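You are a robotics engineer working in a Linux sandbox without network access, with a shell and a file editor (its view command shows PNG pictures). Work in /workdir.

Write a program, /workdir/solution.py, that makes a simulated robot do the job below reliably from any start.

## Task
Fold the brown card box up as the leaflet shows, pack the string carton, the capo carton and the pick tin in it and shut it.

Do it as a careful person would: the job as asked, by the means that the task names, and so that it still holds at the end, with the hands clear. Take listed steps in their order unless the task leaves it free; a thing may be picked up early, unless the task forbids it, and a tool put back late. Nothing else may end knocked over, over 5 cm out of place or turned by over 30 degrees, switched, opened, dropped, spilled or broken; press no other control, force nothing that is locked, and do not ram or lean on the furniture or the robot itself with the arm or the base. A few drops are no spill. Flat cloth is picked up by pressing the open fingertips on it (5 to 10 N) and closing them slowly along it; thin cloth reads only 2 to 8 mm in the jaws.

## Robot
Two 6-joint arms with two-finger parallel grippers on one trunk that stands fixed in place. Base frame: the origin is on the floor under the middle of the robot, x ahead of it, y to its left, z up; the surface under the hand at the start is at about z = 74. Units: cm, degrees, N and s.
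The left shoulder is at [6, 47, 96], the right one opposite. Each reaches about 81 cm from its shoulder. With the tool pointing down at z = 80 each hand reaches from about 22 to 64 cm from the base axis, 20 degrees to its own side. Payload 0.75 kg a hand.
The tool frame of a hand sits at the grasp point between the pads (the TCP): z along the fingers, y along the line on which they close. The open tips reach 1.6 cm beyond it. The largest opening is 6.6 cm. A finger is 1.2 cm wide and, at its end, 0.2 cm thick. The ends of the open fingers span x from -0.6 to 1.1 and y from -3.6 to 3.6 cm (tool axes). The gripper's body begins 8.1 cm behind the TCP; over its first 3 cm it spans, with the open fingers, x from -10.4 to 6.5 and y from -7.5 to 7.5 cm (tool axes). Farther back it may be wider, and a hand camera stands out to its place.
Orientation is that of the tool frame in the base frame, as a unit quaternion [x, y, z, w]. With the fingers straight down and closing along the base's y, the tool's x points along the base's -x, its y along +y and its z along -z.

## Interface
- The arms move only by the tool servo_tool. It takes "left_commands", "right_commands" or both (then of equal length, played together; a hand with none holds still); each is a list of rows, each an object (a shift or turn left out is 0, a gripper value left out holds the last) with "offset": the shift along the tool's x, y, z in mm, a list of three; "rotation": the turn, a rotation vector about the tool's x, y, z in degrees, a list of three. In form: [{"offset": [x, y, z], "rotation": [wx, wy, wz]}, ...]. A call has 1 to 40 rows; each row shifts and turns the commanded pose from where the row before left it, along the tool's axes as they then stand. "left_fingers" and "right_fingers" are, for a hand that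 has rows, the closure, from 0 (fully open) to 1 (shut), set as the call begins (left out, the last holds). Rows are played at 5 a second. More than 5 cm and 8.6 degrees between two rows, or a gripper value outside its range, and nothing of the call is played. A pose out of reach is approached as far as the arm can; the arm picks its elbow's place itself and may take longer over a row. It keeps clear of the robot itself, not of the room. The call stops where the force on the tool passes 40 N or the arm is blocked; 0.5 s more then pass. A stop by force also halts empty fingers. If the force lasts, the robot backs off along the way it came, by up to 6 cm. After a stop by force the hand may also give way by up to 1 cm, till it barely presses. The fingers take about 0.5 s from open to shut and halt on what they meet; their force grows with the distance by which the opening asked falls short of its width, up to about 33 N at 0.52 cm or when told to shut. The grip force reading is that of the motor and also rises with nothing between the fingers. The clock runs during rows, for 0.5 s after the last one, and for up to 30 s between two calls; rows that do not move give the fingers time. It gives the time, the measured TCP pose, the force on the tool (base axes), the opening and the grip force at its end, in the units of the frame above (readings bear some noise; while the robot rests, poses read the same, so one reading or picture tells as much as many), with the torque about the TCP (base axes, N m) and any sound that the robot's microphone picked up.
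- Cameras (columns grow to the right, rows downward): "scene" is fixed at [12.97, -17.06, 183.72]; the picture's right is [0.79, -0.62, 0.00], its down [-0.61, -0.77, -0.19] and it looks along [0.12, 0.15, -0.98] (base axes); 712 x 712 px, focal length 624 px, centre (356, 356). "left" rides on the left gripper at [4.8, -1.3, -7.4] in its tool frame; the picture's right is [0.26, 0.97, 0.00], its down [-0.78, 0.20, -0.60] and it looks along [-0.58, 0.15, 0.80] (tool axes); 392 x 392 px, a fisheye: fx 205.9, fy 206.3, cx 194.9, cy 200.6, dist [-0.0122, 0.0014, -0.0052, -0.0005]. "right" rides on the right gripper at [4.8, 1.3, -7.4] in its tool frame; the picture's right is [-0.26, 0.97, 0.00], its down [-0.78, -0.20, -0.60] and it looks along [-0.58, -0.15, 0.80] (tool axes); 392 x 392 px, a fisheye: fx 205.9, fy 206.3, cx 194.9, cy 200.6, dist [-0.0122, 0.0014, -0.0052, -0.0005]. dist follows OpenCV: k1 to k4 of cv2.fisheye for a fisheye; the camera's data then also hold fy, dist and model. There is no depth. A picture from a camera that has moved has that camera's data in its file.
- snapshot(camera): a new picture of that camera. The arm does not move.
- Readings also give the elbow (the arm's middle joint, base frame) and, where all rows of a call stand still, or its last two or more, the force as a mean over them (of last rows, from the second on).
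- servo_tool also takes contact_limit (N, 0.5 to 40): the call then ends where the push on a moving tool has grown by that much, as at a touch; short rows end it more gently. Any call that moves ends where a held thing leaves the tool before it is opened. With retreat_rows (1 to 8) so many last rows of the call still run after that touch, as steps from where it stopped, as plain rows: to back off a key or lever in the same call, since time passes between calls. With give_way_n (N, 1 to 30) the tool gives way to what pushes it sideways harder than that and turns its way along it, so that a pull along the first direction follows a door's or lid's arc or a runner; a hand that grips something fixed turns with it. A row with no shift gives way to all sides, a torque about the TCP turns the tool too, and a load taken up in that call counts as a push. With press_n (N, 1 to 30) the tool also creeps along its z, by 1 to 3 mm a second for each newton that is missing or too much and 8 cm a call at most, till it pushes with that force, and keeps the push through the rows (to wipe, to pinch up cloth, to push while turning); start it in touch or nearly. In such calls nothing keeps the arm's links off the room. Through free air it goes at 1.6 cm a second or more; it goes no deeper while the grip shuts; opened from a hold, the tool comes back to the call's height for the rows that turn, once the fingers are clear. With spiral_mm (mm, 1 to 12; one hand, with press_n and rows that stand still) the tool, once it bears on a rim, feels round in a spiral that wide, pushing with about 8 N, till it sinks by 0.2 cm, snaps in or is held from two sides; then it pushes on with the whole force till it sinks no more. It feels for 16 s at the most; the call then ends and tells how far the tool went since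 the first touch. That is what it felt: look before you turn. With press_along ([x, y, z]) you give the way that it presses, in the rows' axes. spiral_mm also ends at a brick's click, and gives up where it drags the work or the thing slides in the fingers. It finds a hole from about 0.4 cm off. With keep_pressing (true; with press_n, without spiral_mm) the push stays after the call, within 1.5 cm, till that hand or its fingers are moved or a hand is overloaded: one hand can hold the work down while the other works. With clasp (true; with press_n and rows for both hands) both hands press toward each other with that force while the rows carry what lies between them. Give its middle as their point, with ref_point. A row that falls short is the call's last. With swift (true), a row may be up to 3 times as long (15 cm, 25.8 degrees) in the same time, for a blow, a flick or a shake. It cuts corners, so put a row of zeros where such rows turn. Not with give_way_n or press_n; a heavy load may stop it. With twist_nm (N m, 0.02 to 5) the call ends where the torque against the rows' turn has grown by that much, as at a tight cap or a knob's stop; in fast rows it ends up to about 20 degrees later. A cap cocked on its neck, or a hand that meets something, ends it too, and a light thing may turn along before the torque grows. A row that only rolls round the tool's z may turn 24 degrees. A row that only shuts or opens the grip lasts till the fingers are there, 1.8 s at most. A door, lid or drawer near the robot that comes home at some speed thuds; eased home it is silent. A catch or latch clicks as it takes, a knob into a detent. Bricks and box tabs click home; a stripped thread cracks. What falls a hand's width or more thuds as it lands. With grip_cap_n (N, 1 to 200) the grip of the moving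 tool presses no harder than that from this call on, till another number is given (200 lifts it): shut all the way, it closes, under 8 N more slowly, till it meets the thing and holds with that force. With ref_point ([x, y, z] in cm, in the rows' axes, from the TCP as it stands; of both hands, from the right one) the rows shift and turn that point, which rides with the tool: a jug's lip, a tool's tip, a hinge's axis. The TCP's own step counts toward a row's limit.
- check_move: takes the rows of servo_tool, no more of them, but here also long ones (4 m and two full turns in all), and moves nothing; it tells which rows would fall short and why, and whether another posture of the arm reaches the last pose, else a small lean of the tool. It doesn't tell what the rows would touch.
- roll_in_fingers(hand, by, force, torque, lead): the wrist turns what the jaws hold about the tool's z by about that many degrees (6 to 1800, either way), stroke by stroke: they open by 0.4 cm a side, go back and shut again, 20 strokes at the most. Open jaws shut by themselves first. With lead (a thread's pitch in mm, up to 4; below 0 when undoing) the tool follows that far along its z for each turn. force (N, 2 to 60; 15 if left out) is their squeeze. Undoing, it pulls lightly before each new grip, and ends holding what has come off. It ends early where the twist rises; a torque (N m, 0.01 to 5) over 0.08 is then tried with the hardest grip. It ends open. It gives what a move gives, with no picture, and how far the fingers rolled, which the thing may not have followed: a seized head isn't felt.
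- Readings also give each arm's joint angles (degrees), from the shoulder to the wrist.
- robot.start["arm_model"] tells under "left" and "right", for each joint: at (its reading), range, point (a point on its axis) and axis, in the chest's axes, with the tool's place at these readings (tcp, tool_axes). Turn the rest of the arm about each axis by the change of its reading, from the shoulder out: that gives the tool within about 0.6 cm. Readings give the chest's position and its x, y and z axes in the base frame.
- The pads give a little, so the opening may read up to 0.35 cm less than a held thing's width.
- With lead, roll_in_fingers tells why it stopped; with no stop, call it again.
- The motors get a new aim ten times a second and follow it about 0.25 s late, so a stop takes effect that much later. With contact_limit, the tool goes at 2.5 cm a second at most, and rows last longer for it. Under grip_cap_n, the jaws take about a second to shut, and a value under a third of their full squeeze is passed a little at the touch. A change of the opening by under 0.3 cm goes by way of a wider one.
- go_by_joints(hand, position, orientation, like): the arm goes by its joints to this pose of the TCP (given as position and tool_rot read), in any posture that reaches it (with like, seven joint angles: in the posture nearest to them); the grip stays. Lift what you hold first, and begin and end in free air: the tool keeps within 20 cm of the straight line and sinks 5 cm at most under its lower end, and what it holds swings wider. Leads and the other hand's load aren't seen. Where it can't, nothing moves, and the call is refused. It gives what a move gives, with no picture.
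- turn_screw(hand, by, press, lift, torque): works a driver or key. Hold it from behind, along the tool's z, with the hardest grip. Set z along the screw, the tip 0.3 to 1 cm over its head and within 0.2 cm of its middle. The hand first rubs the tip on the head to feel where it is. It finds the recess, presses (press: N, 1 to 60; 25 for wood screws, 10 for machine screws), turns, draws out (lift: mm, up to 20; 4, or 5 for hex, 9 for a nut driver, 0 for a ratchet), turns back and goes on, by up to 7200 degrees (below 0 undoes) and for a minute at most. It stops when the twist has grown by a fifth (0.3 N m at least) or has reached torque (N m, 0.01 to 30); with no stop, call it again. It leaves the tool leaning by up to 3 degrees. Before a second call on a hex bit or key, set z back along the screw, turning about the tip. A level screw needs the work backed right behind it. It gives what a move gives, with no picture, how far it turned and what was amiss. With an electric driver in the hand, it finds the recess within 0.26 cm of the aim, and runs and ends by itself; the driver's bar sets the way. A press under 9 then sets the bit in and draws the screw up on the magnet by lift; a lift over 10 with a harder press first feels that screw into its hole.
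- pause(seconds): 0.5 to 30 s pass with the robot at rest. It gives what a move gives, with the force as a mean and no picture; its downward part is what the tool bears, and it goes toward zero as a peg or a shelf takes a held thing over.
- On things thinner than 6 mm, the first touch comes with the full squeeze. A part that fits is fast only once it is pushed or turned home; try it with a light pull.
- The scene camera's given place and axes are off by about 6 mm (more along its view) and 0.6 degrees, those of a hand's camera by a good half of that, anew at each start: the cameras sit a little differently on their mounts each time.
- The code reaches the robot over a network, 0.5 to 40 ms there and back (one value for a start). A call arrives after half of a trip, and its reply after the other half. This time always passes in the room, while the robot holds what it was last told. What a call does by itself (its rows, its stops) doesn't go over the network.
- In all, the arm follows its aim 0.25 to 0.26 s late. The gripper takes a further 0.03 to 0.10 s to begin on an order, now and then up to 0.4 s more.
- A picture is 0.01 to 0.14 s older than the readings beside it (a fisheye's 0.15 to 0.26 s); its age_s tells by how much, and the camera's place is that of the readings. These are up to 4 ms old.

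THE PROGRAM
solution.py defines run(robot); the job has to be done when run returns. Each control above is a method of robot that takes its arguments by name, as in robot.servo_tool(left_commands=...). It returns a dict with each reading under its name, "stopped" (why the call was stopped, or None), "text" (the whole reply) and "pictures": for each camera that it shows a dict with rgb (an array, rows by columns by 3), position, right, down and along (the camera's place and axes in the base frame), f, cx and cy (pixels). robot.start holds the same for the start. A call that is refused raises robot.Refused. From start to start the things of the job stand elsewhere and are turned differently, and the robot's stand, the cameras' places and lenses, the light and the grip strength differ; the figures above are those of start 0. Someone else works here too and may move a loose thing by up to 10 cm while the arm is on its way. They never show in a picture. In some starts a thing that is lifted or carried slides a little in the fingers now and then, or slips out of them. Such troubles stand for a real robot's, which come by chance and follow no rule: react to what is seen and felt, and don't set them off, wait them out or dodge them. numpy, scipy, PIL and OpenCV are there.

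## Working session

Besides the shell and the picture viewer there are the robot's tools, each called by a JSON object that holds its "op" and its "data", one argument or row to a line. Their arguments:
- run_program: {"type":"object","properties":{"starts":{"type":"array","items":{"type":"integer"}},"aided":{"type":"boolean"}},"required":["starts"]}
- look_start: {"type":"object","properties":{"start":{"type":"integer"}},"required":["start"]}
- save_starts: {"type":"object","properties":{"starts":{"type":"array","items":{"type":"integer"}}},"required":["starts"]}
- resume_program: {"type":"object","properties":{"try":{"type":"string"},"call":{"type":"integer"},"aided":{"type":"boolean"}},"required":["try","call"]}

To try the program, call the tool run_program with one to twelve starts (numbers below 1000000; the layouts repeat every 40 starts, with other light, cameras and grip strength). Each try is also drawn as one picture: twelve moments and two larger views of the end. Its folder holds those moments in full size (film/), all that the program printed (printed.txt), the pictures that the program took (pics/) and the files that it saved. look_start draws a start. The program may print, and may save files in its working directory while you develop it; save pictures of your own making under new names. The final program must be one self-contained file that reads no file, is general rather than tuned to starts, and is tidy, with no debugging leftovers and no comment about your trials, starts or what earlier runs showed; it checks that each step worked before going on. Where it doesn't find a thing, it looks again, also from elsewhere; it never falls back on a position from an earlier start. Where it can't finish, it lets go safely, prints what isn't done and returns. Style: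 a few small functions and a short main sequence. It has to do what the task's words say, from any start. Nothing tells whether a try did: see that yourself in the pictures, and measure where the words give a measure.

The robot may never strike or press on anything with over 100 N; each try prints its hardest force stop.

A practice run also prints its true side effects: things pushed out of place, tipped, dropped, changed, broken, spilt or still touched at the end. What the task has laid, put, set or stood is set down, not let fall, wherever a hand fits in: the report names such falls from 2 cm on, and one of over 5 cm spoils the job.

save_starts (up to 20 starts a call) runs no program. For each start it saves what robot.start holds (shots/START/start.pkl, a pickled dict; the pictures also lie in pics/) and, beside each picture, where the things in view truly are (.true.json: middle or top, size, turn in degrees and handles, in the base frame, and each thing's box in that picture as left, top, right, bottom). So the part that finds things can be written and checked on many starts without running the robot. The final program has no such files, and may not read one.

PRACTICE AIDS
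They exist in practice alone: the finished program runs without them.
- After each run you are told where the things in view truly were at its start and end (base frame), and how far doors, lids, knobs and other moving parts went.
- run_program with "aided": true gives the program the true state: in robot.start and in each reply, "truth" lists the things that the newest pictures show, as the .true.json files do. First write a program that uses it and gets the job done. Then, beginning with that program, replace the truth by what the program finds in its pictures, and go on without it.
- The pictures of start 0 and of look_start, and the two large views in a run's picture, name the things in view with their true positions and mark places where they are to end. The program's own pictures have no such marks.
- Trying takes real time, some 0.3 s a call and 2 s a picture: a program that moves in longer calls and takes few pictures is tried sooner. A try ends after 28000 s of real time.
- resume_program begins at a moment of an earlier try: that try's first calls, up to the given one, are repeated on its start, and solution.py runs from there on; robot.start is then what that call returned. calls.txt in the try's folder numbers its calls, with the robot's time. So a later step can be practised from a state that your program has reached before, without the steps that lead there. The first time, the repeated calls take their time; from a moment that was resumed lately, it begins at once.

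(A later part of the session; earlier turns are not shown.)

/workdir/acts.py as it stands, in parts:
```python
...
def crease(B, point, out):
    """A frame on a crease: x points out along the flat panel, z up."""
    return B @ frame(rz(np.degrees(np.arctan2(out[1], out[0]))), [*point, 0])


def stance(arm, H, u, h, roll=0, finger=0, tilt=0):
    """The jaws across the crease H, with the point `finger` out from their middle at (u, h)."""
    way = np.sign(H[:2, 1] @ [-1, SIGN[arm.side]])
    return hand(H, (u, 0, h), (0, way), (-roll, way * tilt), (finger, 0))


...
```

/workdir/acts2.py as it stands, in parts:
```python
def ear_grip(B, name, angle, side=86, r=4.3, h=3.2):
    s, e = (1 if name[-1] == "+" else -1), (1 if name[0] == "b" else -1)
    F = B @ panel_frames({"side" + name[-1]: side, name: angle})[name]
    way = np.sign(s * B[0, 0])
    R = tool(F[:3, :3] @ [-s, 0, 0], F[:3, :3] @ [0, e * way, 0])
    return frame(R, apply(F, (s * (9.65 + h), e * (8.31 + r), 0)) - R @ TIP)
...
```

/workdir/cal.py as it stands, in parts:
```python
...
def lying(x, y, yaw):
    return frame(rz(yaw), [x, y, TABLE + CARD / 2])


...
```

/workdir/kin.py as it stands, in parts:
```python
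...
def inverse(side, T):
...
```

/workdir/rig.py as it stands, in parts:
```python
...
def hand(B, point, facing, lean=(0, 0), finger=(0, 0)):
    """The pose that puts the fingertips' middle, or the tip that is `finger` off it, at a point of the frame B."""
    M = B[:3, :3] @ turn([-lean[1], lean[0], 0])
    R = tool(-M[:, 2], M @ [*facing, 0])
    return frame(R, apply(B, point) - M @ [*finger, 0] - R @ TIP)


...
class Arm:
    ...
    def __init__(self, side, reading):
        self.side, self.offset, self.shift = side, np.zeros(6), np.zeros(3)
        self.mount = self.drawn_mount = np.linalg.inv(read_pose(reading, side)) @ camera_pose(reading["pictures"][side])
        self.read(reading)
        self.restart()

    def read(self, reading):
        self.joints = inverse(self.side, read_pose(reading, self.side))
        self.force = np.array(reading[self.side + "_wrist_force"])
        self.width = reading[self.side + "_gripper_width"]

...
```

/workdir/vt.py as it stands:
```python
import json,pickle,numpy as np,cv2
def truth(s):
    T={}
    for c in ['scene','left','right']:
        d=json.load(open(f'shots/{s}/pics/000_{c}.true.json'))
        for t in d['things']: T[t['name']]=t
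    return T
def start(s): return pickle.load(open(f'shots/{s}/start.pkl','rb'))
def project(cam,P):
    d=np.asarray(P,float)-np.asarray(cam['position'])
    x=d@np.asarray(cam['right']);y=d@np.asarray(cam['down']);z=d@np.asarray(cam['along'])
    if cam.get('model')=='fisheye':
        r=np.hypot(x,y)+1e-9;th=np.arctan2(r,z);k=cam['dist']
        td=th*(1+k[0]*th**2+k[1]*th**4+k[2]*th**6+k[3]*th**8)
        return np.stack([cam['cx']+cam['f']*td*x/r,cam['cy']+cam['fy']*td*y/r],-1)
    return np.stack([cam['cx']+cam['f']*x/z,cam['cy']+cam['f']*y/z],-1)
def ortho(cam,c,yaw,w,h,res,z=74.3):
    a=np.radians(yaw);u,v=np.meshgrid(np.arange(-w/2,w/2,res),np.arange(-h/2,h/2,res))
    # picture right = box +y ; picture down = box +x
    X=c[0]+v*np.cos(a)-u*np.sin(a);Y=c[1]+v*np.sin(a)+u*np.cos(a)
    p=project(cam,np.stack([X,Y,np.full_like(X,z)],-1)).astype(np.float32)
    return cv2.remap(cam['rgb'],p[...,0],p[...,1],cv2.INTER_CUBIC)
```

{"op": "resume_program", "data": {
  "try": "046_start32",
  "call": 499,
  "aided": true
}}

```text
start 32: the program ran to its end; ended at 1011 s after 43 calls; force stops 0; side effects: none; picture: runs/049_start32/film.png
truly, at the start (base frame, cm): brown card box middle [35.5, 6.3, 74.1], turned 168.0 degrees; string carton middle [36.6, -40.9, 74.8], turned -72.0 degrees; brown card box inside top [35.5, 6.1, 74.3], turned 168.0 degrees; capo carton middle [50.9, -27.3, 74.8], turned -43.0 degrees; pick tin middle [30.6, 34.7, 74.8], turned -61.0 degrees; brown card box front wall middle [37.8, 17.4, 74.1], turned to -0.0 degrees (shut 90.0, open 0.0); brown card box right side middle [23.5, 8.8, 74.1], turned to 0.0 degrees (shut 90.0, open 0.0); brown card box wall top middle [38.4, 20.3, 74.1], turned to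 -0.0 degrees (shut 90.0, open 0.0); brown card box right front ear middle [25.8, 19.8, 74.1], turned to -0.0 degrees (shut 90.0, open 0.0); brown card box back wall middle [33.2, -4.8, 74.1], turned to -0.0 degrees (shut 90.0, open 0.0); brown card box left side middle [47.6, 3.8, 74.1], turned to 0.0 degrees (shut 90.0, open 0.0); brown card box inner wall middle [39.0, 23.2, 74.1], turned to -0.0 degrees (shut 90.0, open 0.0); brown card box lid middle [31.0, -15.4, 74.1], turned to 0.0 degrees (shut 90.0, open 0.0); brown card box left front ear middle [49.8, 14.8, 74.1], turned to -0.0 degrees (shut 90.0, open 0.0); brown card box right lid wing middle [19.9, -13.5, 74.1], turned to 0.0 degrees (shut 90.0, open 0.0); brown card box right back ear middle [21.2, -2.3, 74.1], turned to 0.0 degrees (shut 90.0, open 0.0)
truly, at the end (base frame, cm): brown card box middle [34.2, -1.3, 74.1], turned 180.0 degrees; string carton middle [38.0, -4.4, 75.1], turned 0.0 degrees; brown card box inside top [34.2, -1.5, 74.3], turned 180.0 degrees; capo carton middle [37.4, 1.6, 75.1], turned 1.0 degrees; pick tin middle [29.7, -1.3, 75.1], turned -63.0 degrees; brown card box wall top middle [34.3, 7.0, 79.5], turned to 75.3 degrees (shut 90.0, open 0.0); brown card box back wall middle [34.2, -10.1, 76.8], turned to 87.6 degrees (shut 90.0, open 0.0); brown card box right back ear middle [27.5, -9.6, 76.8], turned to 89.5 degrees (shut 90.0, open 0.0); brown card box front wall middle [34.3, 7.4, 76.8], turned to 89.7 degrees (shut 90.0, open 0.0); brown card box right front ear middle [27.5, 7.1, 76.8], turned to 89.6 degrees (shut 90.0, open 0.0); brown card box left back ear middle [40.9, -9.7, 76.8], turned to 89.5 degrees (shut 90.0, open 0.0); brown card box inner wall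 middle [34.3, 6.7, 77.0], turned to 103.7 degrees (shut 90.0, open 0.0); brown card box lid flap middle [34.3, 6.2, 77.2], turned to 87.2 degrees (shut 90.0, open 0.0); brown card box lid middle [34.2, -2.0, 79.4], turned to 92.6 degrees (shut 90.0, open 0.0); brown card box right lid wing middle [25.0, -1.7, 77.3], turned to 89.6 degrees (shut 90.0, open 0.0); brown card box right side middle [24.6, -1.3, 76.8], turned to 89.5 degrees (shut 90.0, open 0.0)
truly, parts that move: brown card box front wall turns from 90 (shut) to 0 (open) degrees: -0 at the start, -0 to 89.8 on the way, 89.7 at the end; brown card box right side turns from 90 (shut) to 0 (open) degrees: 0 at the start, 0 to 89.5 on the way, 89.5 at the end; brown card box wall top turns from 90 (shut) to 0 (open) degrees: -0 at the start, -0 to 75.3 on the way, 75.3 at the end; brown card box right front ear turns from 90 (shut) to 0 (open) degrees: -0 at the start, -0 to 89.6 on the way, 89.6 at the end; brown card box back wall turns from 90 (shut) to 0 (open) degrees: -0 at the start, -0 to 90.5 on the way, 87.6 at the end; brown card box left side turns from 90 (shut) to 0 (open) degrees: 0 at the start, 0 to 89.5 on the way, 89.5 at the end; brown card box inner wall turns from 90 (shut) to 0 (open) degrees: -0 at the start, -0 to 103.7 on the way, 103.7 at the end; brown card box lid turns from 90 (shut) to 0 (open) degrees: 0 at the start, 0 to 92.6 on the way, 92.6 at the end
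```

```bash
cd /workdir && ./L
```

```text
500 start: l [-0.43 -13.69  9.03] e[-0.08 0.2  0.03] F[-2 2 3] r [-0.58 4.51 8.95] e[-0.54 0.2  0.32] F[3 5 4]  34.7 -2.0 -180.0  {'front': 90, 'side+': 89, 'top': 75, 'fear+': 90, 'back': 90, 'side-': 89, 'inner': 104, 
504 back: r [-0.45 14.  7.24] [-0.49 18.08 3.51] e[-0.28 0.17 0.24] F[4 3 2]  34.7 -2.2 180.0  {'back': 47, 'lid': 25}
509 low: l [-0.04 -9.22 2.42] e[-0.13 -0.02 -0.08] F[3 -6 3] r [-0.27 4.35 7.05] [-0.31 8.5  3.31] e[-0.22 0.05 0.05] F[1 7 4]  {'back': 90, 'lid': 68}
511 up: l [-0.18 -12.95  9.26] e[0.02 0.25 0.06] F[-5 3 -6] r [-0.22 4.41 7.09] [-0.38 8.53 3.35] e[0.33 -0.41 0.09] F[2 5 4]  34.2 -1.7 179.0  
513 flap (-9.3, 9.2): l [-0.41 -9.08 9.2 ] e[-0.11 -0.18 0. ] F[4 -5 3] r [-0.2  4.49 7.09] [-0.37 8.61 3.35] e[0.35 -0.43 0.09] F[3 6 4]  34.2 -1.6 179.0  {'flap': 68}
515 flap (-8, 8.8, 2): l [-0.46 -7.87 8.65] e[-0.13 -0.27 -0.15] F[4 -8 2] r [-0.2  4.48 7.08] [-0.37 8.6  3.35] e[0.35 -0.44 0.08] F[3 5 5]  {'flap': 93}
517 flap (-7, 8.5, 3): l [-0.49 -6.66 8.45] e[-0.13 -0.06 -0.05] F[5 -9 2] r [-0.2  4.48 7.08] [-0.37 8.6  3.35] e[0.35 -0.44 0.08] F[2 5 4]  {'flap': 118}
519 flap (-6.2, 8.4, 3): l [-0.5 -6.02 8.3 ] e[-0.12 -0.22 -0.1 ] F[4 -10  3] r [-0.21 4.48 7.08] [-0.38 8.6  3.35] e[0.34 -0.44 0.08] F[2 6 6]  {'flap': 130}
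521 in: l [-0.12 -5.85 7.38] e[0.13 0.15 0.08] F[-2 -1 2] r [-0.24 4.38 7.11] [-0.4  8.51 3.29] e[0.23 -0.52 0.46] F[1 4 8]  34.3 -1.5 180.0  
523 in: l [-0.13 -6.46 6.38] e[0.15 0.14 0.08] F[-1 -1 2] r [-0.22 4.28 6.76] [-0.37 8.5  2.84] e[0.21 -0.58 0.51] F[5 8 10]  {'lid': 72, 'flap': 123}
525 off: l [-0.41 -10.36  8.02] e[-0.19 0.04 0.02] F[-5 4 -6] r [-0.22 4.43 6.55] [-0.37 8.61 2.73] e[0.21 -0.56 0.36] F[2 5 7]  34.3 -1.4 180.0  {'lid': 74, 'flap': 97}
528 push 7: l [-0.16 -5.22 7.06] e[0.14 0.18 0.05] F[-2 0 4]  {'lid': 83, 'flap': 95}
530 push 6: l [-0.13 -5.22 5.84] e[0.16 0.18 -0.17] F[-1 1 4]  {'lid': 88, 'flap': 92}
532 push 5.45: l [-0.03 -5.28 5.19] e[0.23 0.13 -0.27] F[-1 2 3]  {'lid': 91, 'flap': 90}
534 push 5.45: l [-0.03 -5.31 5.09] e[0.24 0.1 -0.36] F[-1 1 8]  
536 held: l [-0.01 -5.37 4.9 ] e[0.29 0.03 -0.55] F[-2 1 8]  {'lid': 92, 'flap': 88}
538 free: l [0.02 -5.07 10.83] e[0.12 0.2 -0.07] F[0 -1 -5]  34.2 -1.3 180.0  {'back': 88, 'flap': 87}
540 end:  
{'front': 89.7, 'side+': 89.5, 'top': 75.3, 'fear+': 89.6, 'back': 87.6, 'side-': 89.5, 'inner': 103.7, 'lid': 92.6, 'fear-': 89.6, 'wing+': 89.6, 'bear+': 89.5, 'flap': 87.2, 'wing-': 88.0, 'bear-': 89.5}
{'front': 89.7, 'side+': 89.5, 'top': 75.3, 'fear+': 89.6, 'back': 87.6, 'side-': 89.5, 'inner': 103.7, 'lid': 92.6, 'fear-': 89.6, 'wing+': 89.6, 'bear+': 89.5, 'flap': 87.2, 'wing-': 88.0, 'bear-': 89.5}
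```

```bash
cd /workdir
cat > t8.py <<'E'
from vt import *
import collections
names=collections.Counter()
ims=[]
for s in range(40):
    T=truth(s);S=start(s)
    for n in T:
        if not n.startswith('brown card box'): names[n]+=1
    b=T['brown card box'];c=S['pictures']['scene']
    f=lambda n:(f"{T[n]['centre'][0]:.0f},{T[n]['centre'][1]:.0f},{T[n]['yaw']:.0f}" if n in T else '-')
    print(s,f('brown card box'),'|',f('string carton'),'|',f('capo carton'),'|',f('pick tin'),'| cam',np.round(c['position']).astype(int),round(c['f']))
    x,y=np.meshgrid(np.arange(90,5,-0.45),np.arange(70,-70,-0.45),indexing='ij')
    p=project(c,np.stack([x,y,np.full_like(x,74.)],-1)).astype(np.float32)
    im=cv2.remap(c['rgb'],p[...,0],p[...,1],cv2.INTER_LINEAR)[...,::-1].copy();cv2.putText(im,str(s),(3,15),0,0.55,(0,255,255),2);ims.append(im)
print(names)
cv2.imwrite('v/a.png',np.vstack([np.hstack(ims[i:i+5]) for i in range(0,40,5)]))
E
python3 t8.py; ls runs/049*/pics | head -5
```

```text
0 39,9,173 | 43,-36,113 | 39,-47,-163 | 27,33,-159 | cam [ 13 -17 184] 624
1 42,3,157 | 35,-42,155 | 63,-30,-77 | 44,36,-19 | cam [  8  13 178] 567
2 44,-2,-170 | 67,-39,163 | 38,-46,-89 | 48,29,5 | cam [ 22  -6 181] 644
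3 44,6,160 | 38,-42,-175 | 56,-35,-117 | 35,37,98 | cam [ 23  14 186] 637
4 42,8,169 | 51,-34,-110 | 67,-21,-67 | 33,36,122 | cam [  1   5 215] 968
5 34,4,158 | 34,-38,-65 | 48,-43,-146 | 25,46,103 | cam [ -7 -26 214] 712
6 32,-3,163 | 37,-53,-68 | 46,-34,-98 | 26,22,95 | cam [  1 -26 182] 551
7 36,4,170 | 35,-40,84 | 53,-31,44 | 37,47,-154 | cam [ -3 -19 217] 922
8 30,13,-164 | 48,-28,-93 | 59,-16,81 | 31,44,113 | cam [-24 -40 148] 746
9 39,4,165 | 39,-42,120 | 51,-30,107 | 46,32,162 | cam [  0 -18 213] 901
10 34,17,179 | 38,-41,-39 | 45,-22,28 | 25,45,32 | cam [ 11  -3 192] 520
11 42,5,179 | 41,-38,-4 | 53,-52,-153 | 37,37,78 | cam [ 15 -10 185] 571
12 31,1,-145 | 29,-37,-26 | 45,-50,178 | 32,29,-16 | cam [  7 -10 183] 583
13 34,1,178 | 34,-49,157 | 60,-41,-138 | 40,28,102 | cam [-30 149 221] 978
14 36,-6,-12 | 46,-42,-5 | 45,-32,171 | 24,38,167 | cam [-40 102 207] 978
15 31,12,175 | 31,-48,170 | 42,-28,50 | 34,46,54 | cam [ -7   6 184] 536
16 45,5,168 | 37,-42,23 | 52,-40,154 | 48,36,-82 | cam [ 25  -9 183] 615
17 33,-3,166 | 30,-47,-138 | 50,-31,-31 | 29,29,-76 | cam [  3 -12 179] 618
18 28,2,-177 | 27,-51,-141 | 48,-31,41 | 36,32,112 | cam [-21 131 172] 978
19 31,19,-171 | 36,-24,55 | 50,-24,177 | 40,52,9 | cam [-17 -46 142] 709
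20 44,-0,174 | 28,-39,154 | 45,-47,-65 | 44,38,-92 | cam [-10 -18 213] 881
21 40,17,164 | 38,-33,-96 | 52,-17,-3 | 42,44,119 | cam [ 14 -80 113] 863
22 36,-4,143 | 40,-42,-69 | 55,-22,167 | 36,33,-113 | cam [ 12  -4 179] 590
23 46,8,155 | 53,-42,162 | 54,-24,53 | 70,40,73 | cam [  4   2 216] 791
24 42,11,163 | 46,-46,69 | 25,-45,77 | 36,43,127 | cam [ 21 -31 182] 559
25 34,3,-3 | 33,-28,-39 | 52,-24,-113 | 30,44,123 | cam [-26  51 196] 904
26 30,-6,-156 | 23,-53,131 | 29,-43,178 | 36,20,-72 | cam [ -5 -11 175] 559
27 48,10,146 | 52,-26,-103 | 52,-37,-44 | 42,40,-3 | cam [ 24  -3 179] 556
28 38,9,143 | 46,-31,-127 | 51,-20,-134 | 40,38,106 | cam [  8  15 214] 962
29 38,22,163 | 54,-20,-81 | 52,-8,165 | 54,45,-24 | cam [  2   6 190] 801
30 32,2,174 | 30,-41,41 | 46,-42,105 | 25,31,-95 | cam [  8  -9 180] 580
31 37,19,-161 | 37,-28,122 | 56,-34,-76 | 48,48,33 | cam [ 11  81 141] 806
32 36,6,168 | 37,-41,-72 | 51,-27,-43 | 31,35,-61 | cam [ 11 -83 138] 780
33 43,6,142 | 42,-32,144 | 33,-40,-98 | 51,42,-78 | cam [ 16  -7 182] 688
34 46,1,158 | 45,-37,16 | 38,-52,73 | 36,36,34 | cam [  8 -23 185] 642
35 32,-0,-180 | 32,-48,-94 | 52,-35,79 | 48,25,96 | cam [ 20  20 175] 693
36 32,3,-166 | 60,-33,167 | 42,-39,48 | 32,32,147 | cam [  3 -14 213] 814
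37 41,8,-177 | 31,-30,-60 | 47,-39,175 | 56,34,-53 | cam [ 15  -7 184] 723
38 43,-4,160 | 36,-46,26 | 61,-34,-148 | 56,42,-23 | cam [  1  -4 182] 546
39 37,0,-161 | 24,-56,-105 | 36,-48,103 | 27,27,-103 | cam [ 17 -34 190] 530
Counter({'string carton': 40, 'capo carton': 40, 'pick tin': 40, 'leaflet': 3})
564_scene.json
564_scene.png
565_scene.json
565_scene.png
569_scene.json
```

View /workdir/v/a.png

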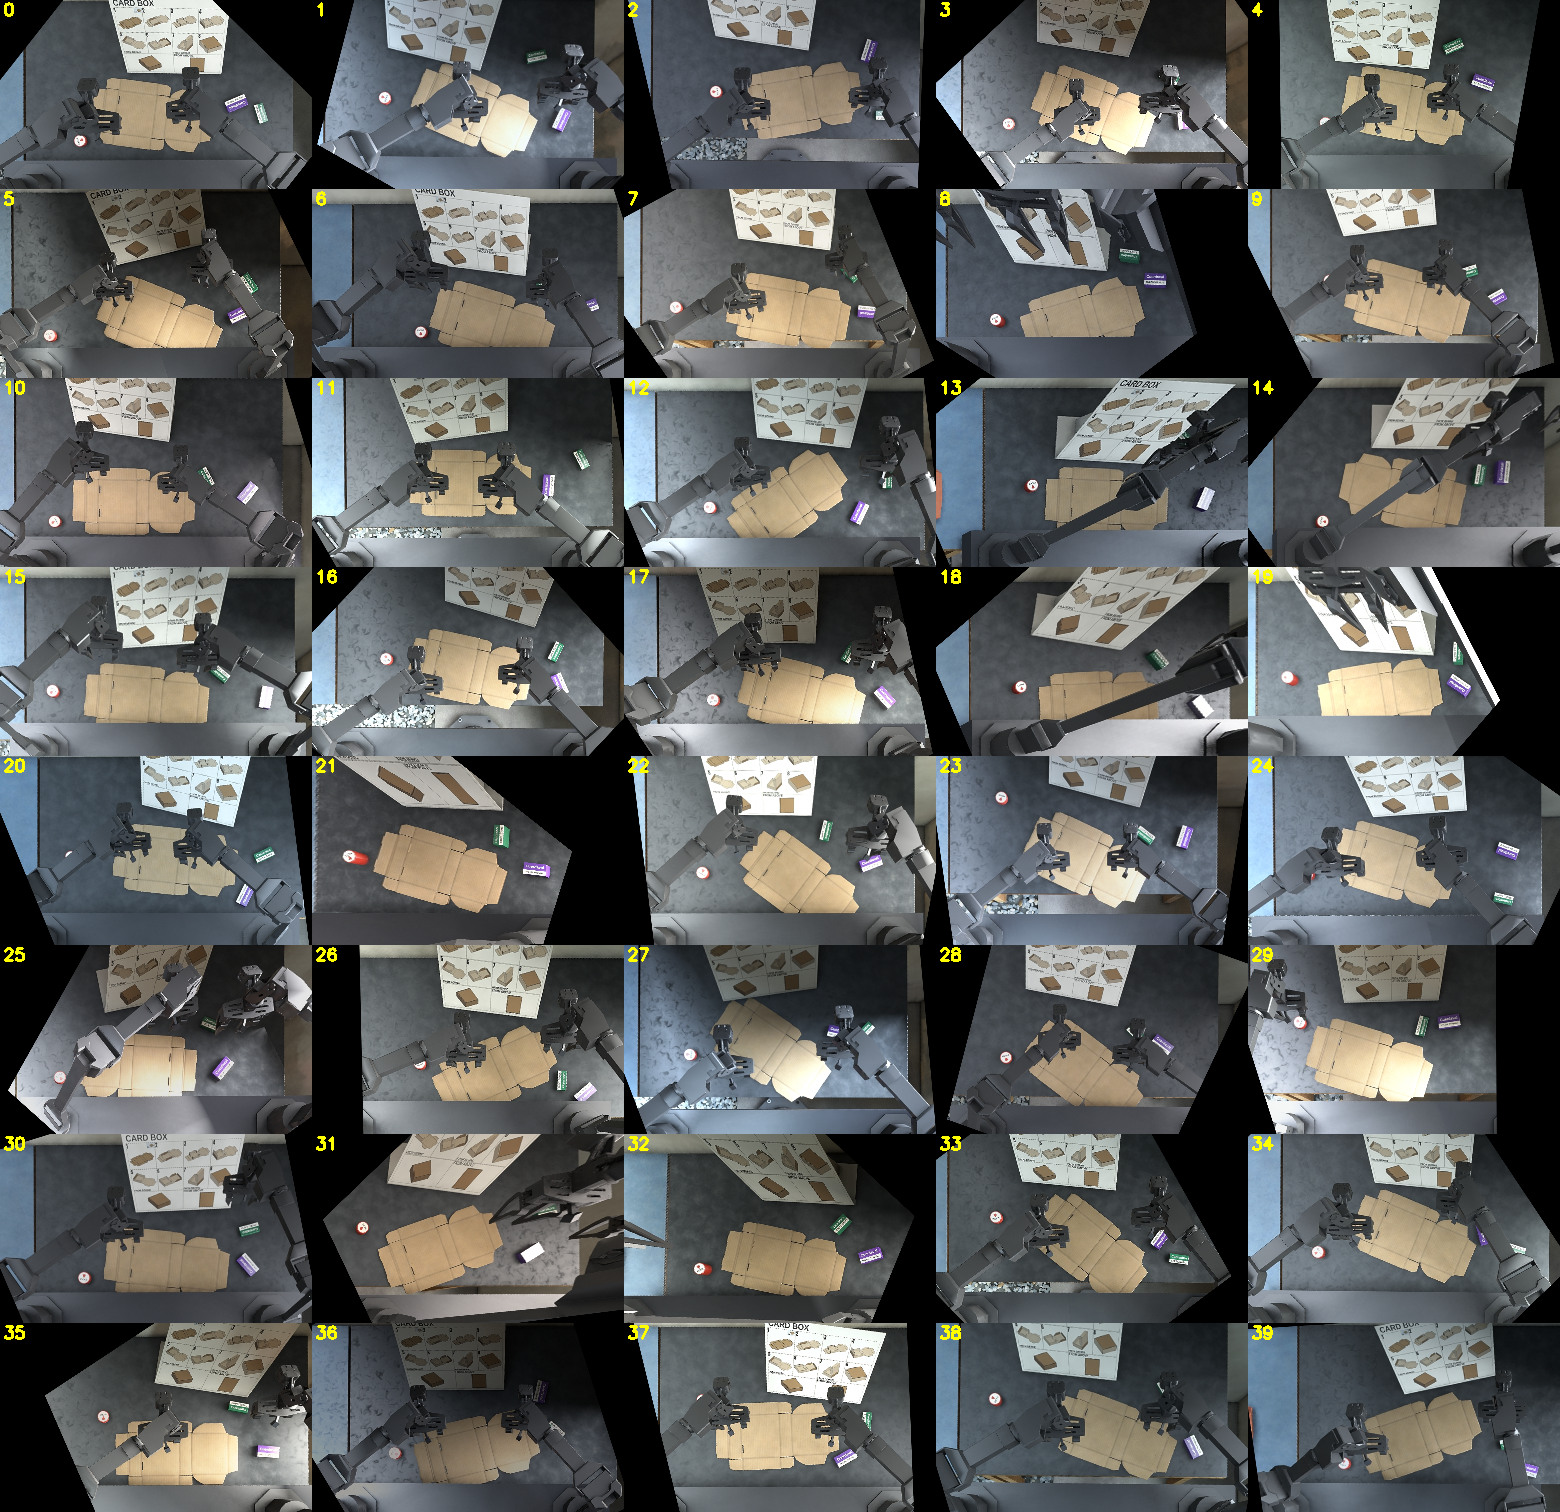

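```bash
cd /workdir
for r in 027 031 037 039; do echo == $r; sed -n '/^def run/,/^STATE/p' runs/${r}*/solution.py | grep -v ^STATE; done; cat runs/031*/log.txt | cut -c1-170 | head -30; cat runs/039*/log.txt | cut -c1-200
```

```text
== 027
def run(robot):
    g=Dev(robot,STATE);L,R=g.L,g.R;g.snap()
    side(g,-1)
    g.mark('far')
    T=R.aim;d=np.array([4.0,0,0])
    g.move({R:[(R.aim,-8*UP),(shifted(T,d),-8*UP+unit(d)*4)]},pace=0.5);rise(g,R);travel(g,{R:rest(R)});g.snap();g.show('dragged',R)
    side(g,1)
    g.mark('sides')

== 031
def run(robot):
    g=Dev(robot,STATE);L,R=g.L,g.R;g.snap();g.show('start',L,R)
    drag(g,R,(2,-4))
    rise(g,R);travel(g,{R:own(R,33,24,86)})
    hold(g,L,g.B,(0,-17),lean=-12,force=12);g.snap()
    fold_ear(g,R,g.B,'bear-',154);g.snap()
    fold_ear(g,R,g.B,'bear+',154);g.snap()
    rise(g,L);travel(g,{R:own(R,33,24,86)})
    g.mark('ears')
    H=crease(g.B,(0,-14.62),(0,-1))
    travel(g, {L: stance(L, H, 2.3, 2)}, grip={L: 0})
    prise(g, L, H, 5.25, 0.95, 2.5, 13, 19)
    prise(g, L, H, 5.25, 1.05, 0, 7, 38)
    g.move({L:[stance(L,H,6,3,-20)]});g.snap()
    hold(g,R,g.B,(0,4.5),lean=28);g.snap()
    g.mark('lifted')
    close_front(g,L,g.B);g.snap()
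    g.mark('front')

== 037
def run(robot):
    g=Dev(robot,STATE);L,R=g.L,g.R;g.snap();g.show('start',L,R)
    g.swing(R,R.aim)
    lift_panel(g,L,(0,-14.62),(0,-1),5.25)
    H=crease(g.B,(0,-14.62),(0,-1))
    g.move({L:[stance(L,H,6,3,-20)]});g.snap();g.show('off',L)
    hold(g,R,g.B,(0,4.5),lean=28);g.snap()
    g.mark('lifted')
    if g.ang['inner']>8:
        close_front(g,L,g.B);g.snap()
    rise(g,R);g.swing(R,rest(R));g.swing(L,hand(g.B,(0,0,12),(1,0)));g.snap()
    g.mark('front')

== 039
def run(robot):
    g=Dev(robot,STATE);L,R=g.L,g.R;g.snap();g.show('start',L,R)
    g.move({L:[L.aim]},grip={L:1},grip_cap_n=20,wait=3)
    close_front(g,L,g.B);g.snap()
    g.swing(R,rest(R));g.swing(L,hand(g.B,(0,0,12),(1,0)));g.snap()
    g.mark('front')

161 start: l [-5.66 -9.62 7.43] [-5.65 -7.13 7.44] e[-0.2  0.02 -0.05] F[0 1 -5] r [0.39 17.28 0.13] e[0.01 0.07 0.01] F[-1 -1 8]  36.9 6.5 167.0  {'side+': 87, 'fear+': 
164 dragged: r [0.1 17.72 0.09] e[-0.04 0.02 -0.01] F[1 1 9]  38.5 3.3 168.0  
174 at: r [-6.51 12.62 3.44] [-13.1  12.6  2.99] e[0.07 0.  0.02] F[2 3 2]  38.4 3.2 168.0  
175 gripped 0.19: r [-9.86 12.6  3.2 ] e[0.02 -0.01 0. ] F[-2 -1 4]  {'bear-': 0}
176 ear 45 w0.2: r [-6.85 11.32 3.43] e[-0.02 -0.03 0.03] F[-1 2 -2]  {'bear-': 45}
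177 ear 90 w0.2: r [-5.52 8.29 3.62] e[0.06 -0.02 0.13] F[4 9 0]  {'bear-': 89}
178 ear 154 w0.2: r [-7.92 4.39 3.37] e[0.08 -0.05 0.04] F[7 12 2]  {'front': -1, 'bear-': 152}
179 held: r [-7.96 4.36 3.36] e[0.05 -0.07 0.03] F[5 8 2]  
181 let go: r [-5.52 7.  7.63] [-5.51 9.49 7.63] e[0.09 -0.05 0.14] F[-1 -1 -4]  {'bear-': 90}
186 at: r [6.59 12.52 3.46] [13.18 12.51 2.97] e[0.02 -0.09 0.02] F[-1 -8 -4]  
187 gripped 0.2: r [9.86 12.55 3.18] e[-0.01 -0.05 -0.01] F[-1 -8 0]  {'bear+': 0}
188 ear 45 w0.2: r [6.77 11.32 3.38] e[-0.06 -0.03 -0.03] F[2 9 3]  {'front': 0, 'bear+': 44}
189 ear 90 w0.21: r [5.45 8.28 3.51] e[-0.13 -0.02 0.01] F[2 9 2]  {'bear+': 89}
190 ear 154 w0.21: r [7.81 4.27 3.34] e[-0.2 -0.16 0.02] F[2 7 1]  {'bear+': 152}
191 held: r [7.84 4.24 3.33] e[-0.16 -0.19 0. ] F[1 5 2]  
193 let go: r [5.45 6.99 7.64] [5.45 9.52 7.63] e[-0.13 -0.05 0.15] F[-1 -1 -3]  {'bear+': 90}
MARK ears 196 {'side+': 86, 'fear+': 88, 'side-': 86, 'fear-': 88, 'bear+': 90, 'bear-': 90}
202 shut w5.77: l [0.18 -19.86 -0.16] [0.2 -14.1  0.1] e[-0.  -0.27 0.01] F[4 -4 20]  38.4 3.6 168.0  
203 rolled w5.66: l [0.28 -19.48  1.93] [0.28 -14.11  0.13] e[0.07 0.09 -0. ] F[8 -11 28]  38.5 3.5 168.0  {'top': 12, 'inner': 12}
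206 rest True: l [0.4 -20.24  1.09] [0.37 -13.68  1.09] e[0.06 0.17 -0.21] F[-8 4 -3]  38.5 3.4 168.0  {'top': 1, 'inner': -1}
213 shut w6.3: l [0.58 -19.88  0.05] [0.38 -13.59  0.12] e[0.03 0.07 -0.05] F[2 -1 16]  
214 rolled w4.58: l [0.43 -17.15  2.93] [0.37 -13.51  0.15] e[0.08 0.72 -0.47] F[1 -6 18]  {'inner': 0}
217 rest False: l [0.05 -20.67  1.41] [-0.  -14.08  1.41] e[-0.27 -0.15 0.12] F[-8 4 -5]  38.5 3.3 168.0  
MARK lifted 223 {'side+': 86, 'top': 1, 'fear+': 88, 'side-': 86, 'fear-': 88, 'bear+': 90, 'bear-': 90}
224 ready w0.0: l [-0.16 -21.76  0.65] e[-0.16 -0.11 0.05] F[6 1 4]  38.6 3.5 168.0  
225 under w0.0: l [-0.28 -19.2  0.62] e[-0.27 -0.15 0.03] F[4 -1 3]  
226 arc 12 w0.0: l [-0.09 -18.25  2.15] e[-0.09 -0.02 0.11] F[-5 0 -6]  
227 arc 28 w0.0: l [-0.09 -16.78  4.7 ] e[-0.09 0.16 0.28] F[-7 0 -6]  
228 arc 45 w0.0: l [-0.02 -14.69  6.68] e[-0.04 0.32 0.31] F[1 -1 -4]  
229 arc 65 w0.0: l [0.04 -12.   8.26] e[0.03 0.33 0.37] F[1 -2 -4]  
217 start: l [0.03 -23.44  1.99] [0.  -17.23  4.26] e[-0.03 -0.03 0.13] F[-5 2 -4] r [0.12 4.62 0.11] e[-0.04 -0.12 -0.05] F[4 12 27]  38.4 3.4 168.0  {'side+': 86, 'fear+': 88, 'side-': 86, 'inner': 
219 ready w0.02 f15.5: l [-4.9 -21.6  0.38] e[0.1  0.05 -0.11] F[7 0 4]  
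220 under w0.02 f16.0: l [-5.04 -19.75  0.07] e[-0.03 -0.29 -0.32] F[7 -1 4]  
221 arc 12 w0.02 f15.4: l [-5.04 -19.17  2.12] e[-0.03 -0.44 -0.01] F[-6 -1 -6]  {'front': 6, 'top': 4, 'inner': 20}
222 arc 28 w0.02 f15.5: l [-4.97 -17.8  4.4 ] e[-0.08 -0.6 -0.15] F[-5 -2 -5]  38.5 3.4 168.0  {'front': 13, 'top': 9, 'inner': 29}
223 arc 45 w0.02 f16.1: l [-5.15 -15.69  6.33] e[-0.25 -0.69 -0.03] F[0 -4 -5]  {'front': 24, 'top': 13, 'inner': 35}
224 arc 65 w0.02 f15.1: l [-5.08 -12.58  7.84] e[-0.19 -0.3  0.06] F[2 -2 -4]  {'front': 54, 'top': 8, 'inner': 27}
225 lean w0.02 f15.3: l [-4.93 -12.39  7.71] e[-0.12 -0.02 -0.19] F[0 -2 4]  {'front': 57, 'top': 7, 'inner': 25}
226 open w2.49 f0.1: l [-4.86 -13.5  5.74] [-4.86 -12.26  7.9 ] e[-0.05 0.11 -0. ] F[1 -2 4]  {'front': 59, 'inner': 23}
227 open w4.99 f0.1: l [-4.91 -14.69  3.5 ] [-4.9 -12.19  7.82] e[-0.1  0.18 -0.08] F[6 -2 5]  {'top': 5}
228 push w4.97 f0.1: l [-5.04 -11.81  3.89] [-5.04 -9.31 8.18] e[-0.2 -0.14 -0.22] F[1 -3 -4]  {'front': 80}
229 push w4.95 f0.0: l [-5.06 -9.46 4. ] [-5.1 -6.97 8.27] e[-0.23 -0.35 -0.23] F[7 -6 4]  {'front': 90, 'top': 10, 'fear+': 90, 'inner': 28, 'fear-': 90}
230 roll 45 w4.99 f0.0: l [-5.17 -9.5  4.02] [-5.21 -5.97 7.55] e[-0.33 -0.44 -0.19] F[2 -6 -1]  {'top': 23, 'fear+': 95, 'inner': 36, 'fear-': 95}
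231 roll 30 w4.99 f0.0: l [-5.24 -9.27 4.25] [-5.27 -4.97 6.77] e[-0.39 -0.23 0.16] F[6 -6 3]  {'top': 40}
232 roll 18 w5.0 f0.4: l [-5.12 -8.98 3.91] [-5.17 -4.24 5.49] e[-0.27 0.06 0.12] F[7 -6 4]  {'top': 59, 'inner': 34}
233 roll 10 w5.05 f0.4: l [-5.07 -8.98 3.51] [-5.11 -4.01 4.42] e[-0.22 0.09 0.33] F[8 -7 6]  {'top': 68, 'inner': 38}
234 down w5.06 f1.2: l [-5.09 -8.96 2.69] [-5.13 -3.92 3.19] e[-0.24 0.11 0.53] F[8 -8 8]  {'top': 66, 'inner': 53}
235 shut w0.86 f14.6: l [-5.22 -8.43 2.56] e[-0.49 0.07 0.76] F[1 -4 8]  38.6 3.4 168.0  {'side+': 88, 'top': 70, 'fear+': 90, 'side-': 88, 'inner': 110, 'fear-': 90}
236 ease w0.86 f14.7: l [-5.22 -8.44 2.56] e[-0. 0. 0.] F[2 -1 6]  
MARK clamped 238 {'front': 90, 'side+': 88, 'top': 70, 'fear+': 90, 'side-': 88, 'inner': 110, 'fear-': 90, 'bear+': 90, 'bear-': 90}
240 over: r [6.98 -8.22 6.82] e[-0.02 -0.02 0.02] F[3 14 1]  
242 press 3: r [6.97 -8.18 5.58] e[-0.02 0.02 0.08] F[1 6 9]  38.6 3.4 167.0 1 
70.0 110.1
244 press 8: r [6.9 -8.24 5.51] e[0.  -0.02 0.01] F[2 9 13]  38.5 3.4 167.0 1 {'top': 75, 'back': -1, 'inner': 105}
75.2 105.1
  ! 245 heard: click, click
246 press 14: r [6.89 -8.29 5.45] e[-0.01 -0.06 -0.06] F[0 3 21]  38.5 3.4 167.0 2 {'top': 80, 'inner': 100}
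80.2 100.2
248 press 20: r [6.91 -8.28 5.43] e[-0.  -0.06 -0.07] F[1 12 24]  38.5 3.4 167.0 1 
80.6 99.8
  ! 249 right hand out of reach, approached as far as the arm can: row 6 (row 6: the arm would meet the other arm; short by 1.2 cm and 1.0 degrees)
253 up: l [-5.14 -9.96 8.2 ] [-5.2 -6.97 8.22] e[-0.08 0.01 -0.07] F[-2 0 -5]  38.5 3.4 167.0  {'back': 0}
MARK front 257 {'front': 90, 'side+': 89, 'top': 80, 'fear+': 90, 'side-': 89, 'inner': 100, 'fear-': 90, 'bear+': 90, 'bear-': 90}
```

```bash
cd /workdir && cat > t9.py <<'E'
for f in ('kin.py','model.py','rig.py','see.py','cal.py','acts.py','acts2.py'): exec(open(f).read())
np.set_printoptions(precision=0,suppress=True,linewidth=200)
class A:
    def __init__(s,side): s.side=side
L,R=A('left'),A('right')
def q(a,T): return inverse(a.side,T)
for P in ((38.7,2,174),(38.7,3,174),(38,5,186),(38,3,186)):
    B=lying(*P);print(P)
    for x in (0,4,7):
        print('  hold',x,[round(q(L,hand(B,(x,16,0.14),(1,0),(0,-l)))[1],1) for l in (25,32,38,45)])
    print('  ears',{n:[round(q(a,ear_grip(B,n,an))[1]) for an in (0,90,154)] for n,a in (('bear-',R),('bear+',R),('fear-',L),('fear+',L))})
    print('  earsJ6',{n:[round(q(a,ear_grip(B,n,an))[5]) for an in (0,90,154)] for n,a in (('bear-',R),('bear+',R),('fear-',L),('fear+',L))})
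    H=crease(B,(9.2,25.5),(1,0));print('  nearwing',[q(R,stance(R,H,*a)) for a in ((-0.3,0.14,0,-2.4),(-0.3,0.14,36,-2.4),(4.6,0.6,0,3.3,25),(-3.2,1.3,0,3.3,25))])
    print('  sidehold',[round(q(R,hand(B,(x,5.5,0.14),(1,0),(0,25)))[1]) for x in (2,-2)], 'front hold',round(q(R,hand(B,(0,4.5,0.14),(1,0),(0,28)))[1]),'strip',round(q(R,hand(B,(7,-8.2,5.5),(0,1),(0,25)))[1]))
    H=crease(B,(9.65,-5.5),(1,0));print('  nearside',[q(L,stance(L,H,*a)) for a in ((-0.3,0.14,0,-2.8),(-0.3,0.14,36,-2.8),(5.3,0.6,0,3.3,25),(-3.7,2,0,3.3,25))])
for P in ((34.7,3,174),(34.7,4,176)):
    B=lying(*P);H=crease(B,(-9.65,-5.5),(-1,0));print(P,'farside',[q(L,stance(L,H,*a)) for a in ((-0.6,0.14,0,-3.3),(-0.3,0.14,36,-2.8),(6.1,0.6,0,3.3,25),(-3.7,2,0,3.3,25))],round(q(R,hand(B,(2,5.5,0.14),(1,0),(0,25)))[1]))
E
python3 t9.py; sed -n '/^def side/,/^def run/p' runs/027*/solution.py; cat runs/027*/log.txt | cut -c1-170
```

```text
(38.7, 2, 174)
  hold 0 [np.float64(80.7), np.float64(71.2), np.float64(67.2), np.float64(65.2)]
  hold 4 [np.float64(67.2), np.float64(62.6), np.float64(60.5), np.float64(59.4)]
  hold 7 [np.float64(61.8), np.float64(58.4), np.float64(56.8), np.float64(56.1)]
  ears {'bear-': [53, 54, 69], 'bear+': [30, 39, 44], 'fear-': [56, 53, 65], 'fear+': [24, 33, 36]}
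  earsJ6 {'bear-': [-45, 50, 116], 'bear+': [161, 67, 8], 'fear-': [-60, 36, 102], 'fear+': [141, 50, -8]}
  nearwing [array([ 53.,  21., 129.,   0.,  30., -31.]), array([ 37.,  35., 109.,  26.,  67., -64.]), array([  41.,   17.,  143.,   88.,   17., -128.]), array([  30.,   21.,  131.,   59.,   23., -108.])]
  sidehold [41, 44] front hold 43 strip 52
  nearside [array([ 61.,  36.,  98.,  -0.,  46., -35.]), array([ 49.,  53.,  70.,  24.,  86., -54.]), array([ 53.,  30., 115.,  47.,  23., -85.]), array([ 44.,  36.,  98.,  35.,  35., -79.])]
(38.7, 3, 174)
  hold 0 [np.float64(76.3), np.float64(67.7), np.float64(64.8), np.float64(63.2)]
  hold 4 [np.float64(64.1), np.float64(60.4), np.float64(58.7), np.float64(57.8)]
  hold 7 [np.float64(59.4), np.float64(56.5), np.float64(55.2), np.float64(54.6)]
  ears {'bear-': [55, 56, 76], 'bear+': [31, 40, 46], 'fear-': [54, 51, 62], 'fear+': [23, 32, 35]}
  earsJ6 {'bear-': [-44, 51, 117], 'bear+': [162, 68, 8], 'fear-': [-60, 35, 101], 'fear+': [140, 49, -9]}
  nearwing [array([ 54.,  22., 127.,   0.,  31., -30.]), array([ 38.,  35., 107.,  26.,  67., -63.]), array([  42.,   18.,  142.,   87.,   16., -125.]), array([  32.,   22.,  130.,   58.,   23., -106.])]
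  sidehold [42, 45] front hold 44 strip 54
  nearside [array([ 61.,  35., 100.,  -0.,  45., -35.]), array([ 49.,  51.,  73.,  24.,  85., -56.]), array([ 52.,  29., 117.,  49.,  23., -88.]), array([ 43.,  35., 100.,  36.,  35., -81.])]
(38, 5, 186)
  hold 0 [np.float64(68.0), np.float64(62.7), np.float64(60.3), np.float64(59.0)]
  hold 4 [np.float64(62.0), np.float64(58.2), np.float64(56.4), np.float64(55.4)]
  hold 7 [np.float64(58.9), np.float64(55.6), np.float64(54.0), np.float64(53.3)]
  ears {'bear-': [76, 69, 76], 'bear+': [32, 42, 46], 'fear-': [43, 43, 51], 'fear+': [21, 29, 33]}
  earsJ6 {'bear-': [-53, 42, 107], 'bear+': [147, 55, -4], 'fear-': [-51, 45, 110], 'fear+': [158, 64, 5]}
  nearwing [array([ 48.,  25., 121.,   0.,  34., -48.]), array([ 37.,  42.,  94.,  18.,  77., -68.]), array([  34.,   22.,  131.,   59.,   26., -116.]), array([  28.,   29.,  115.,   44.,   34., -104.])]
  sidehold [46, 51] front hold 49 strip 55
  nearside [array([ 63.,  35., 101.,  -0.,  44., -21.]), array([ 49.,  47.,  82.,  30.,  76., -49.]), array([ 57.,  27., 121.,  51.,  14., -75.]), array([ 45.,  30., 110.,  39.,  25., -72.])]
(38, 3, 186)
  hold 0 [np.float64(80.7), np.float64(67.9), np.float64(64.3), np.float64(62.3)]
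  hold 4 [np.float64(67.7), np.float64(62.3), np.float64(59.8), np.float64(58.4)]
  hold 7 [np.float64(63.7), np.float64(59.4), np.float64(57.3), np.float64(56.2)]
  ears {'bear-': [65, 62, 76], 'bear+': [29, 39, 43], 'fear-': [45, 45, 54], 'fear+': [23, 32, 36]}
  earsJ6 {'bear-': [-55, 40, 106], 'bear+': [145, 53, -5], 'fear-': [-49, 47, 112], 'fear+': [159, 65, 6]}
  nearwing [array([ 46.,  23., 124.,   0.,  32., -50.]), array([ 35.,  40.,  97.,  17.,  76., -70.]), array([  31.,   21.,  134.,   60.,   26., -120.]), array([  26.,   28.,  117.,   45.,   35., -108.])]
  sidehold [44, 48] front hold 47 strip 51
  nearside [array([ 64.,  37.,  96.,  -0.,  47., -20.]), array([ 50.,  49.,  77.,  30.,  78., -47.]), array([ 59.,  29., 117.,  44.,  15., -66.]), array([ 47.,  32., 106.,  35.,  26., -67.])]
(34.7, 3, 174) farside [array([ 44.,  62.,  46.,  -0.,  72., -52.]), array([ 54.,  45.,  86., -51.,  34.,  -2.]), array([ 36.,  51.,  70.,  29.,  49., -77.]), array([ 43.,  37.,  97.,  35.,  36., -80.])] 39
(34.7, 4, 176) farside [array([ 43.,  59.,  52.,  -0.,  69., -51.]), array([ 54.,  43.,  89., -53.,  34.,   1.]), array([ 35.,  49.,  75.,  30.,  47., -78.]), array([ 42.,  35., 100.,  36.,  35., -80.])] 40
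def side(g,s):
    L,R=g.L,g.R
    lift_panel(g,L,crease(g.B,(9.65*s,-5.5),(s,0)),5.35);g.snap()
    hold(g,R,g.B,(-2*s,5.5));g.show('hold',R)
    fold_over(g,L,crease(g.B,(9.65*s,-5.5),(s,0)),5.35,148,6);g.snap();g.show('done',L,R)
def run(robot):
60 shut w5.67: l [-14.89 -5.33 -0.2 ] [-9.22 -5.32 0.06] e[-0.08 0.03 -0.04] F[9 -5 18]  35.8 6.2 168.0  
61 rolled w5.42: l [-14.51 -5.39  1.87] [-9.37 -5.37 0.14] e[0.17 0.17 0.04] F[-8 2 18]  35.6 6.2 168.0  {'side-': 22}
64 rest True: l [-15.77 -5.71  1.25] [-9.13 -5.73 1.26] e[-0.06 -0.14 0.01] F[13 -6 2]  35.5 6.2 168.0  {'side-': 7}
71 shut w6.32: l [-14.9  -5.71  0.02] [-8.58 -5.67 0.07] e[0.14 -0.01 -0.04] F[-3 2 19]  
72 rolled w5.75: l [-13.41 -5.68  3.38] [-8.64 -5.6  0.18] e[0.16 -0.05 -0.02] F[-5 -1 19]  {'side-': 48}
75 rest True: l [-15.78 -5.64  1.07] [-9.23 -5.64 1.07] e[-0.  -0.09 -0.17] F[12 -6 2]  35.4 6.2 169.0  {'side-': 23}
80 hold: r [2.07 5.46 0.08] e[0.01 -0.07 -0.07] F[2 9 28]  35.4 6.4 169.0  
82 fold 45: l [-13.61 -5.69  2.32] [-7.02 -5.62 2.29] e[-0.26 -0.14 -0.16] F[-13  4 -6]  {'side-': 43}
83 fold 90: l [-9.95 -5.68 4.15] [-3.36 -5.65 4.15] e[-0.14 -0.25 -0.1 ] F[-12  4 -3]  35.4 6.5 169.0  {'side-': 88}
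84 fold 148: l [-6.81 -5.62 2.82] [-0.22 -5.59 2.72] e[-0.65 -0.21 0.4 ] F[-8 0 9]  {'side-': 138, 'fear-': -5, 'bear-': -5}
87 settled: l [-6.47 -5.65 2.39] [0.12 -5.6  2.36] e[-0.32 -0.23 0. ] F[-10  1  9]  {'side-': 145, 'fear-': -24, 'bear-': -24}
88 held: l [-6.35 -5.58 2.3 ] [0.24 -5.59 2.29] e[-0.17 -0.3 -0.08] F[-11  0 10]  35.4 6.6 169.0  {'side-': 148, 'fear-': -31, 'bear-': -31}
90 done: l [-10.11 -4.52  6.41] [-3.54 -4.73 6.61] e[1.31 0.62 -0.74] F[-1 1 -4] r [2.05 5.46 0.1 ] e[0.06 -0.22 -0.05] F[3 9 27]  35.3 6.6 169.0  {'side-': 87, 'fear-': 
MARK far 90 {'side-': 87, 'fear-': -14, 'bear-': -14}
94 dragged: r [2.55 34.96 23.98] e[0.09 -0.05 0.13] F[-2 -6 0]  39.1 6.9 169.0  
101 shut w6.14: l [8.76 -5.46 0.11] [14.9 -5.43 -0.17] e[0.06 0.05 -0.05] F[4 -2 16]  38.9 6.9 169.0  
102 rolled w5.99: l [8.81 -5.48 0.16] [14.48 -5.47 2.09] e[-0.11 0.04 0.02] F[10 -1 22]  39.0 6.9 169.0  {'side+': 25}
105 rest True: l [9.02 -5.52 1.25] [15.52 -5.45 1.27] e[-0.06 -0.04 -0.05] F[-6 4 -4]  {'side+': 9}
111 shut w6.08: l [8.86 -5.57 0.16] [14.94 -5.6  0.13] e[-0.15 -0.03 -0.01] F[0 -2 13]  
112 rolled w5.68: l [8.83 -5.5  0.18] [13.57 -5.51 3.31] e[-0.2 -0.05 -0.09] F[8 -3 21]  {'side+': 48}
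115 rest True: l [9.02 -5.36 1.44] [15.59 -5.29 1.45] e[-0.04 0.12 0.11] F[-5 4 -4]  {'side+': 24}
120 hold: r [-1.88 5.67 0.09] e[-0.06 -0.11 -0.07] F[4 9 26]  39.2 7.1 169.0  
122 fold 45: l [7.23 -5.28 2.43] [13.8 -5.34 2.47] e[0.45 0.19 -0.02] F[4 1 -7]  {'side+': 40}
123 fold 90: l [3.28 -5.33 4.42] [9.86 -5.38 4.44] e[0.1 0.18 0.18] F[10 -4 3]  {'side+': 89}
124 fold 148: l [-0.24 -5.3  2.79] [6.34 -5.3  2.81] e[0.13 0.17 0.43] F[13 -7 17]  39.3 7.1 169.0  {'side+': 143, 'fear+': -14, 'bear+': -14}
127 settled: l [-0.5 -5.3  2.49] [6.08 -5.3  2.45] e[-0.12 0.18 0.1 ] F[8 -1 13]  {'side+': 148, 'fear+': -34, 'bear+': -34}
128 held: l [-0.55 -5.32 2.36] [6.03 -5.32 2.34] e[-0.18 0.15 -0.02] F[6 0 11]  {'side+': 150, 'fear+': -43, 'bear+': -43}
130 done: l [4.77 -5.7  6.81] [11.34 -5.73 6.8 ] e[-0.02 -0.33 -0.45] F[0 0 -5] r [-1.87 5.73 0.1 ] e[-0.13 -0.17 -0.06] F[3 7 25]  39.3 7.2 169.0  {'side+': 89, 'fear+':
MARK sides 130 {'side+': 89, 'fear+': -21, 'side-': 86, 'fear-': -14, 'bear+': -21, 'bear-': -14}
```

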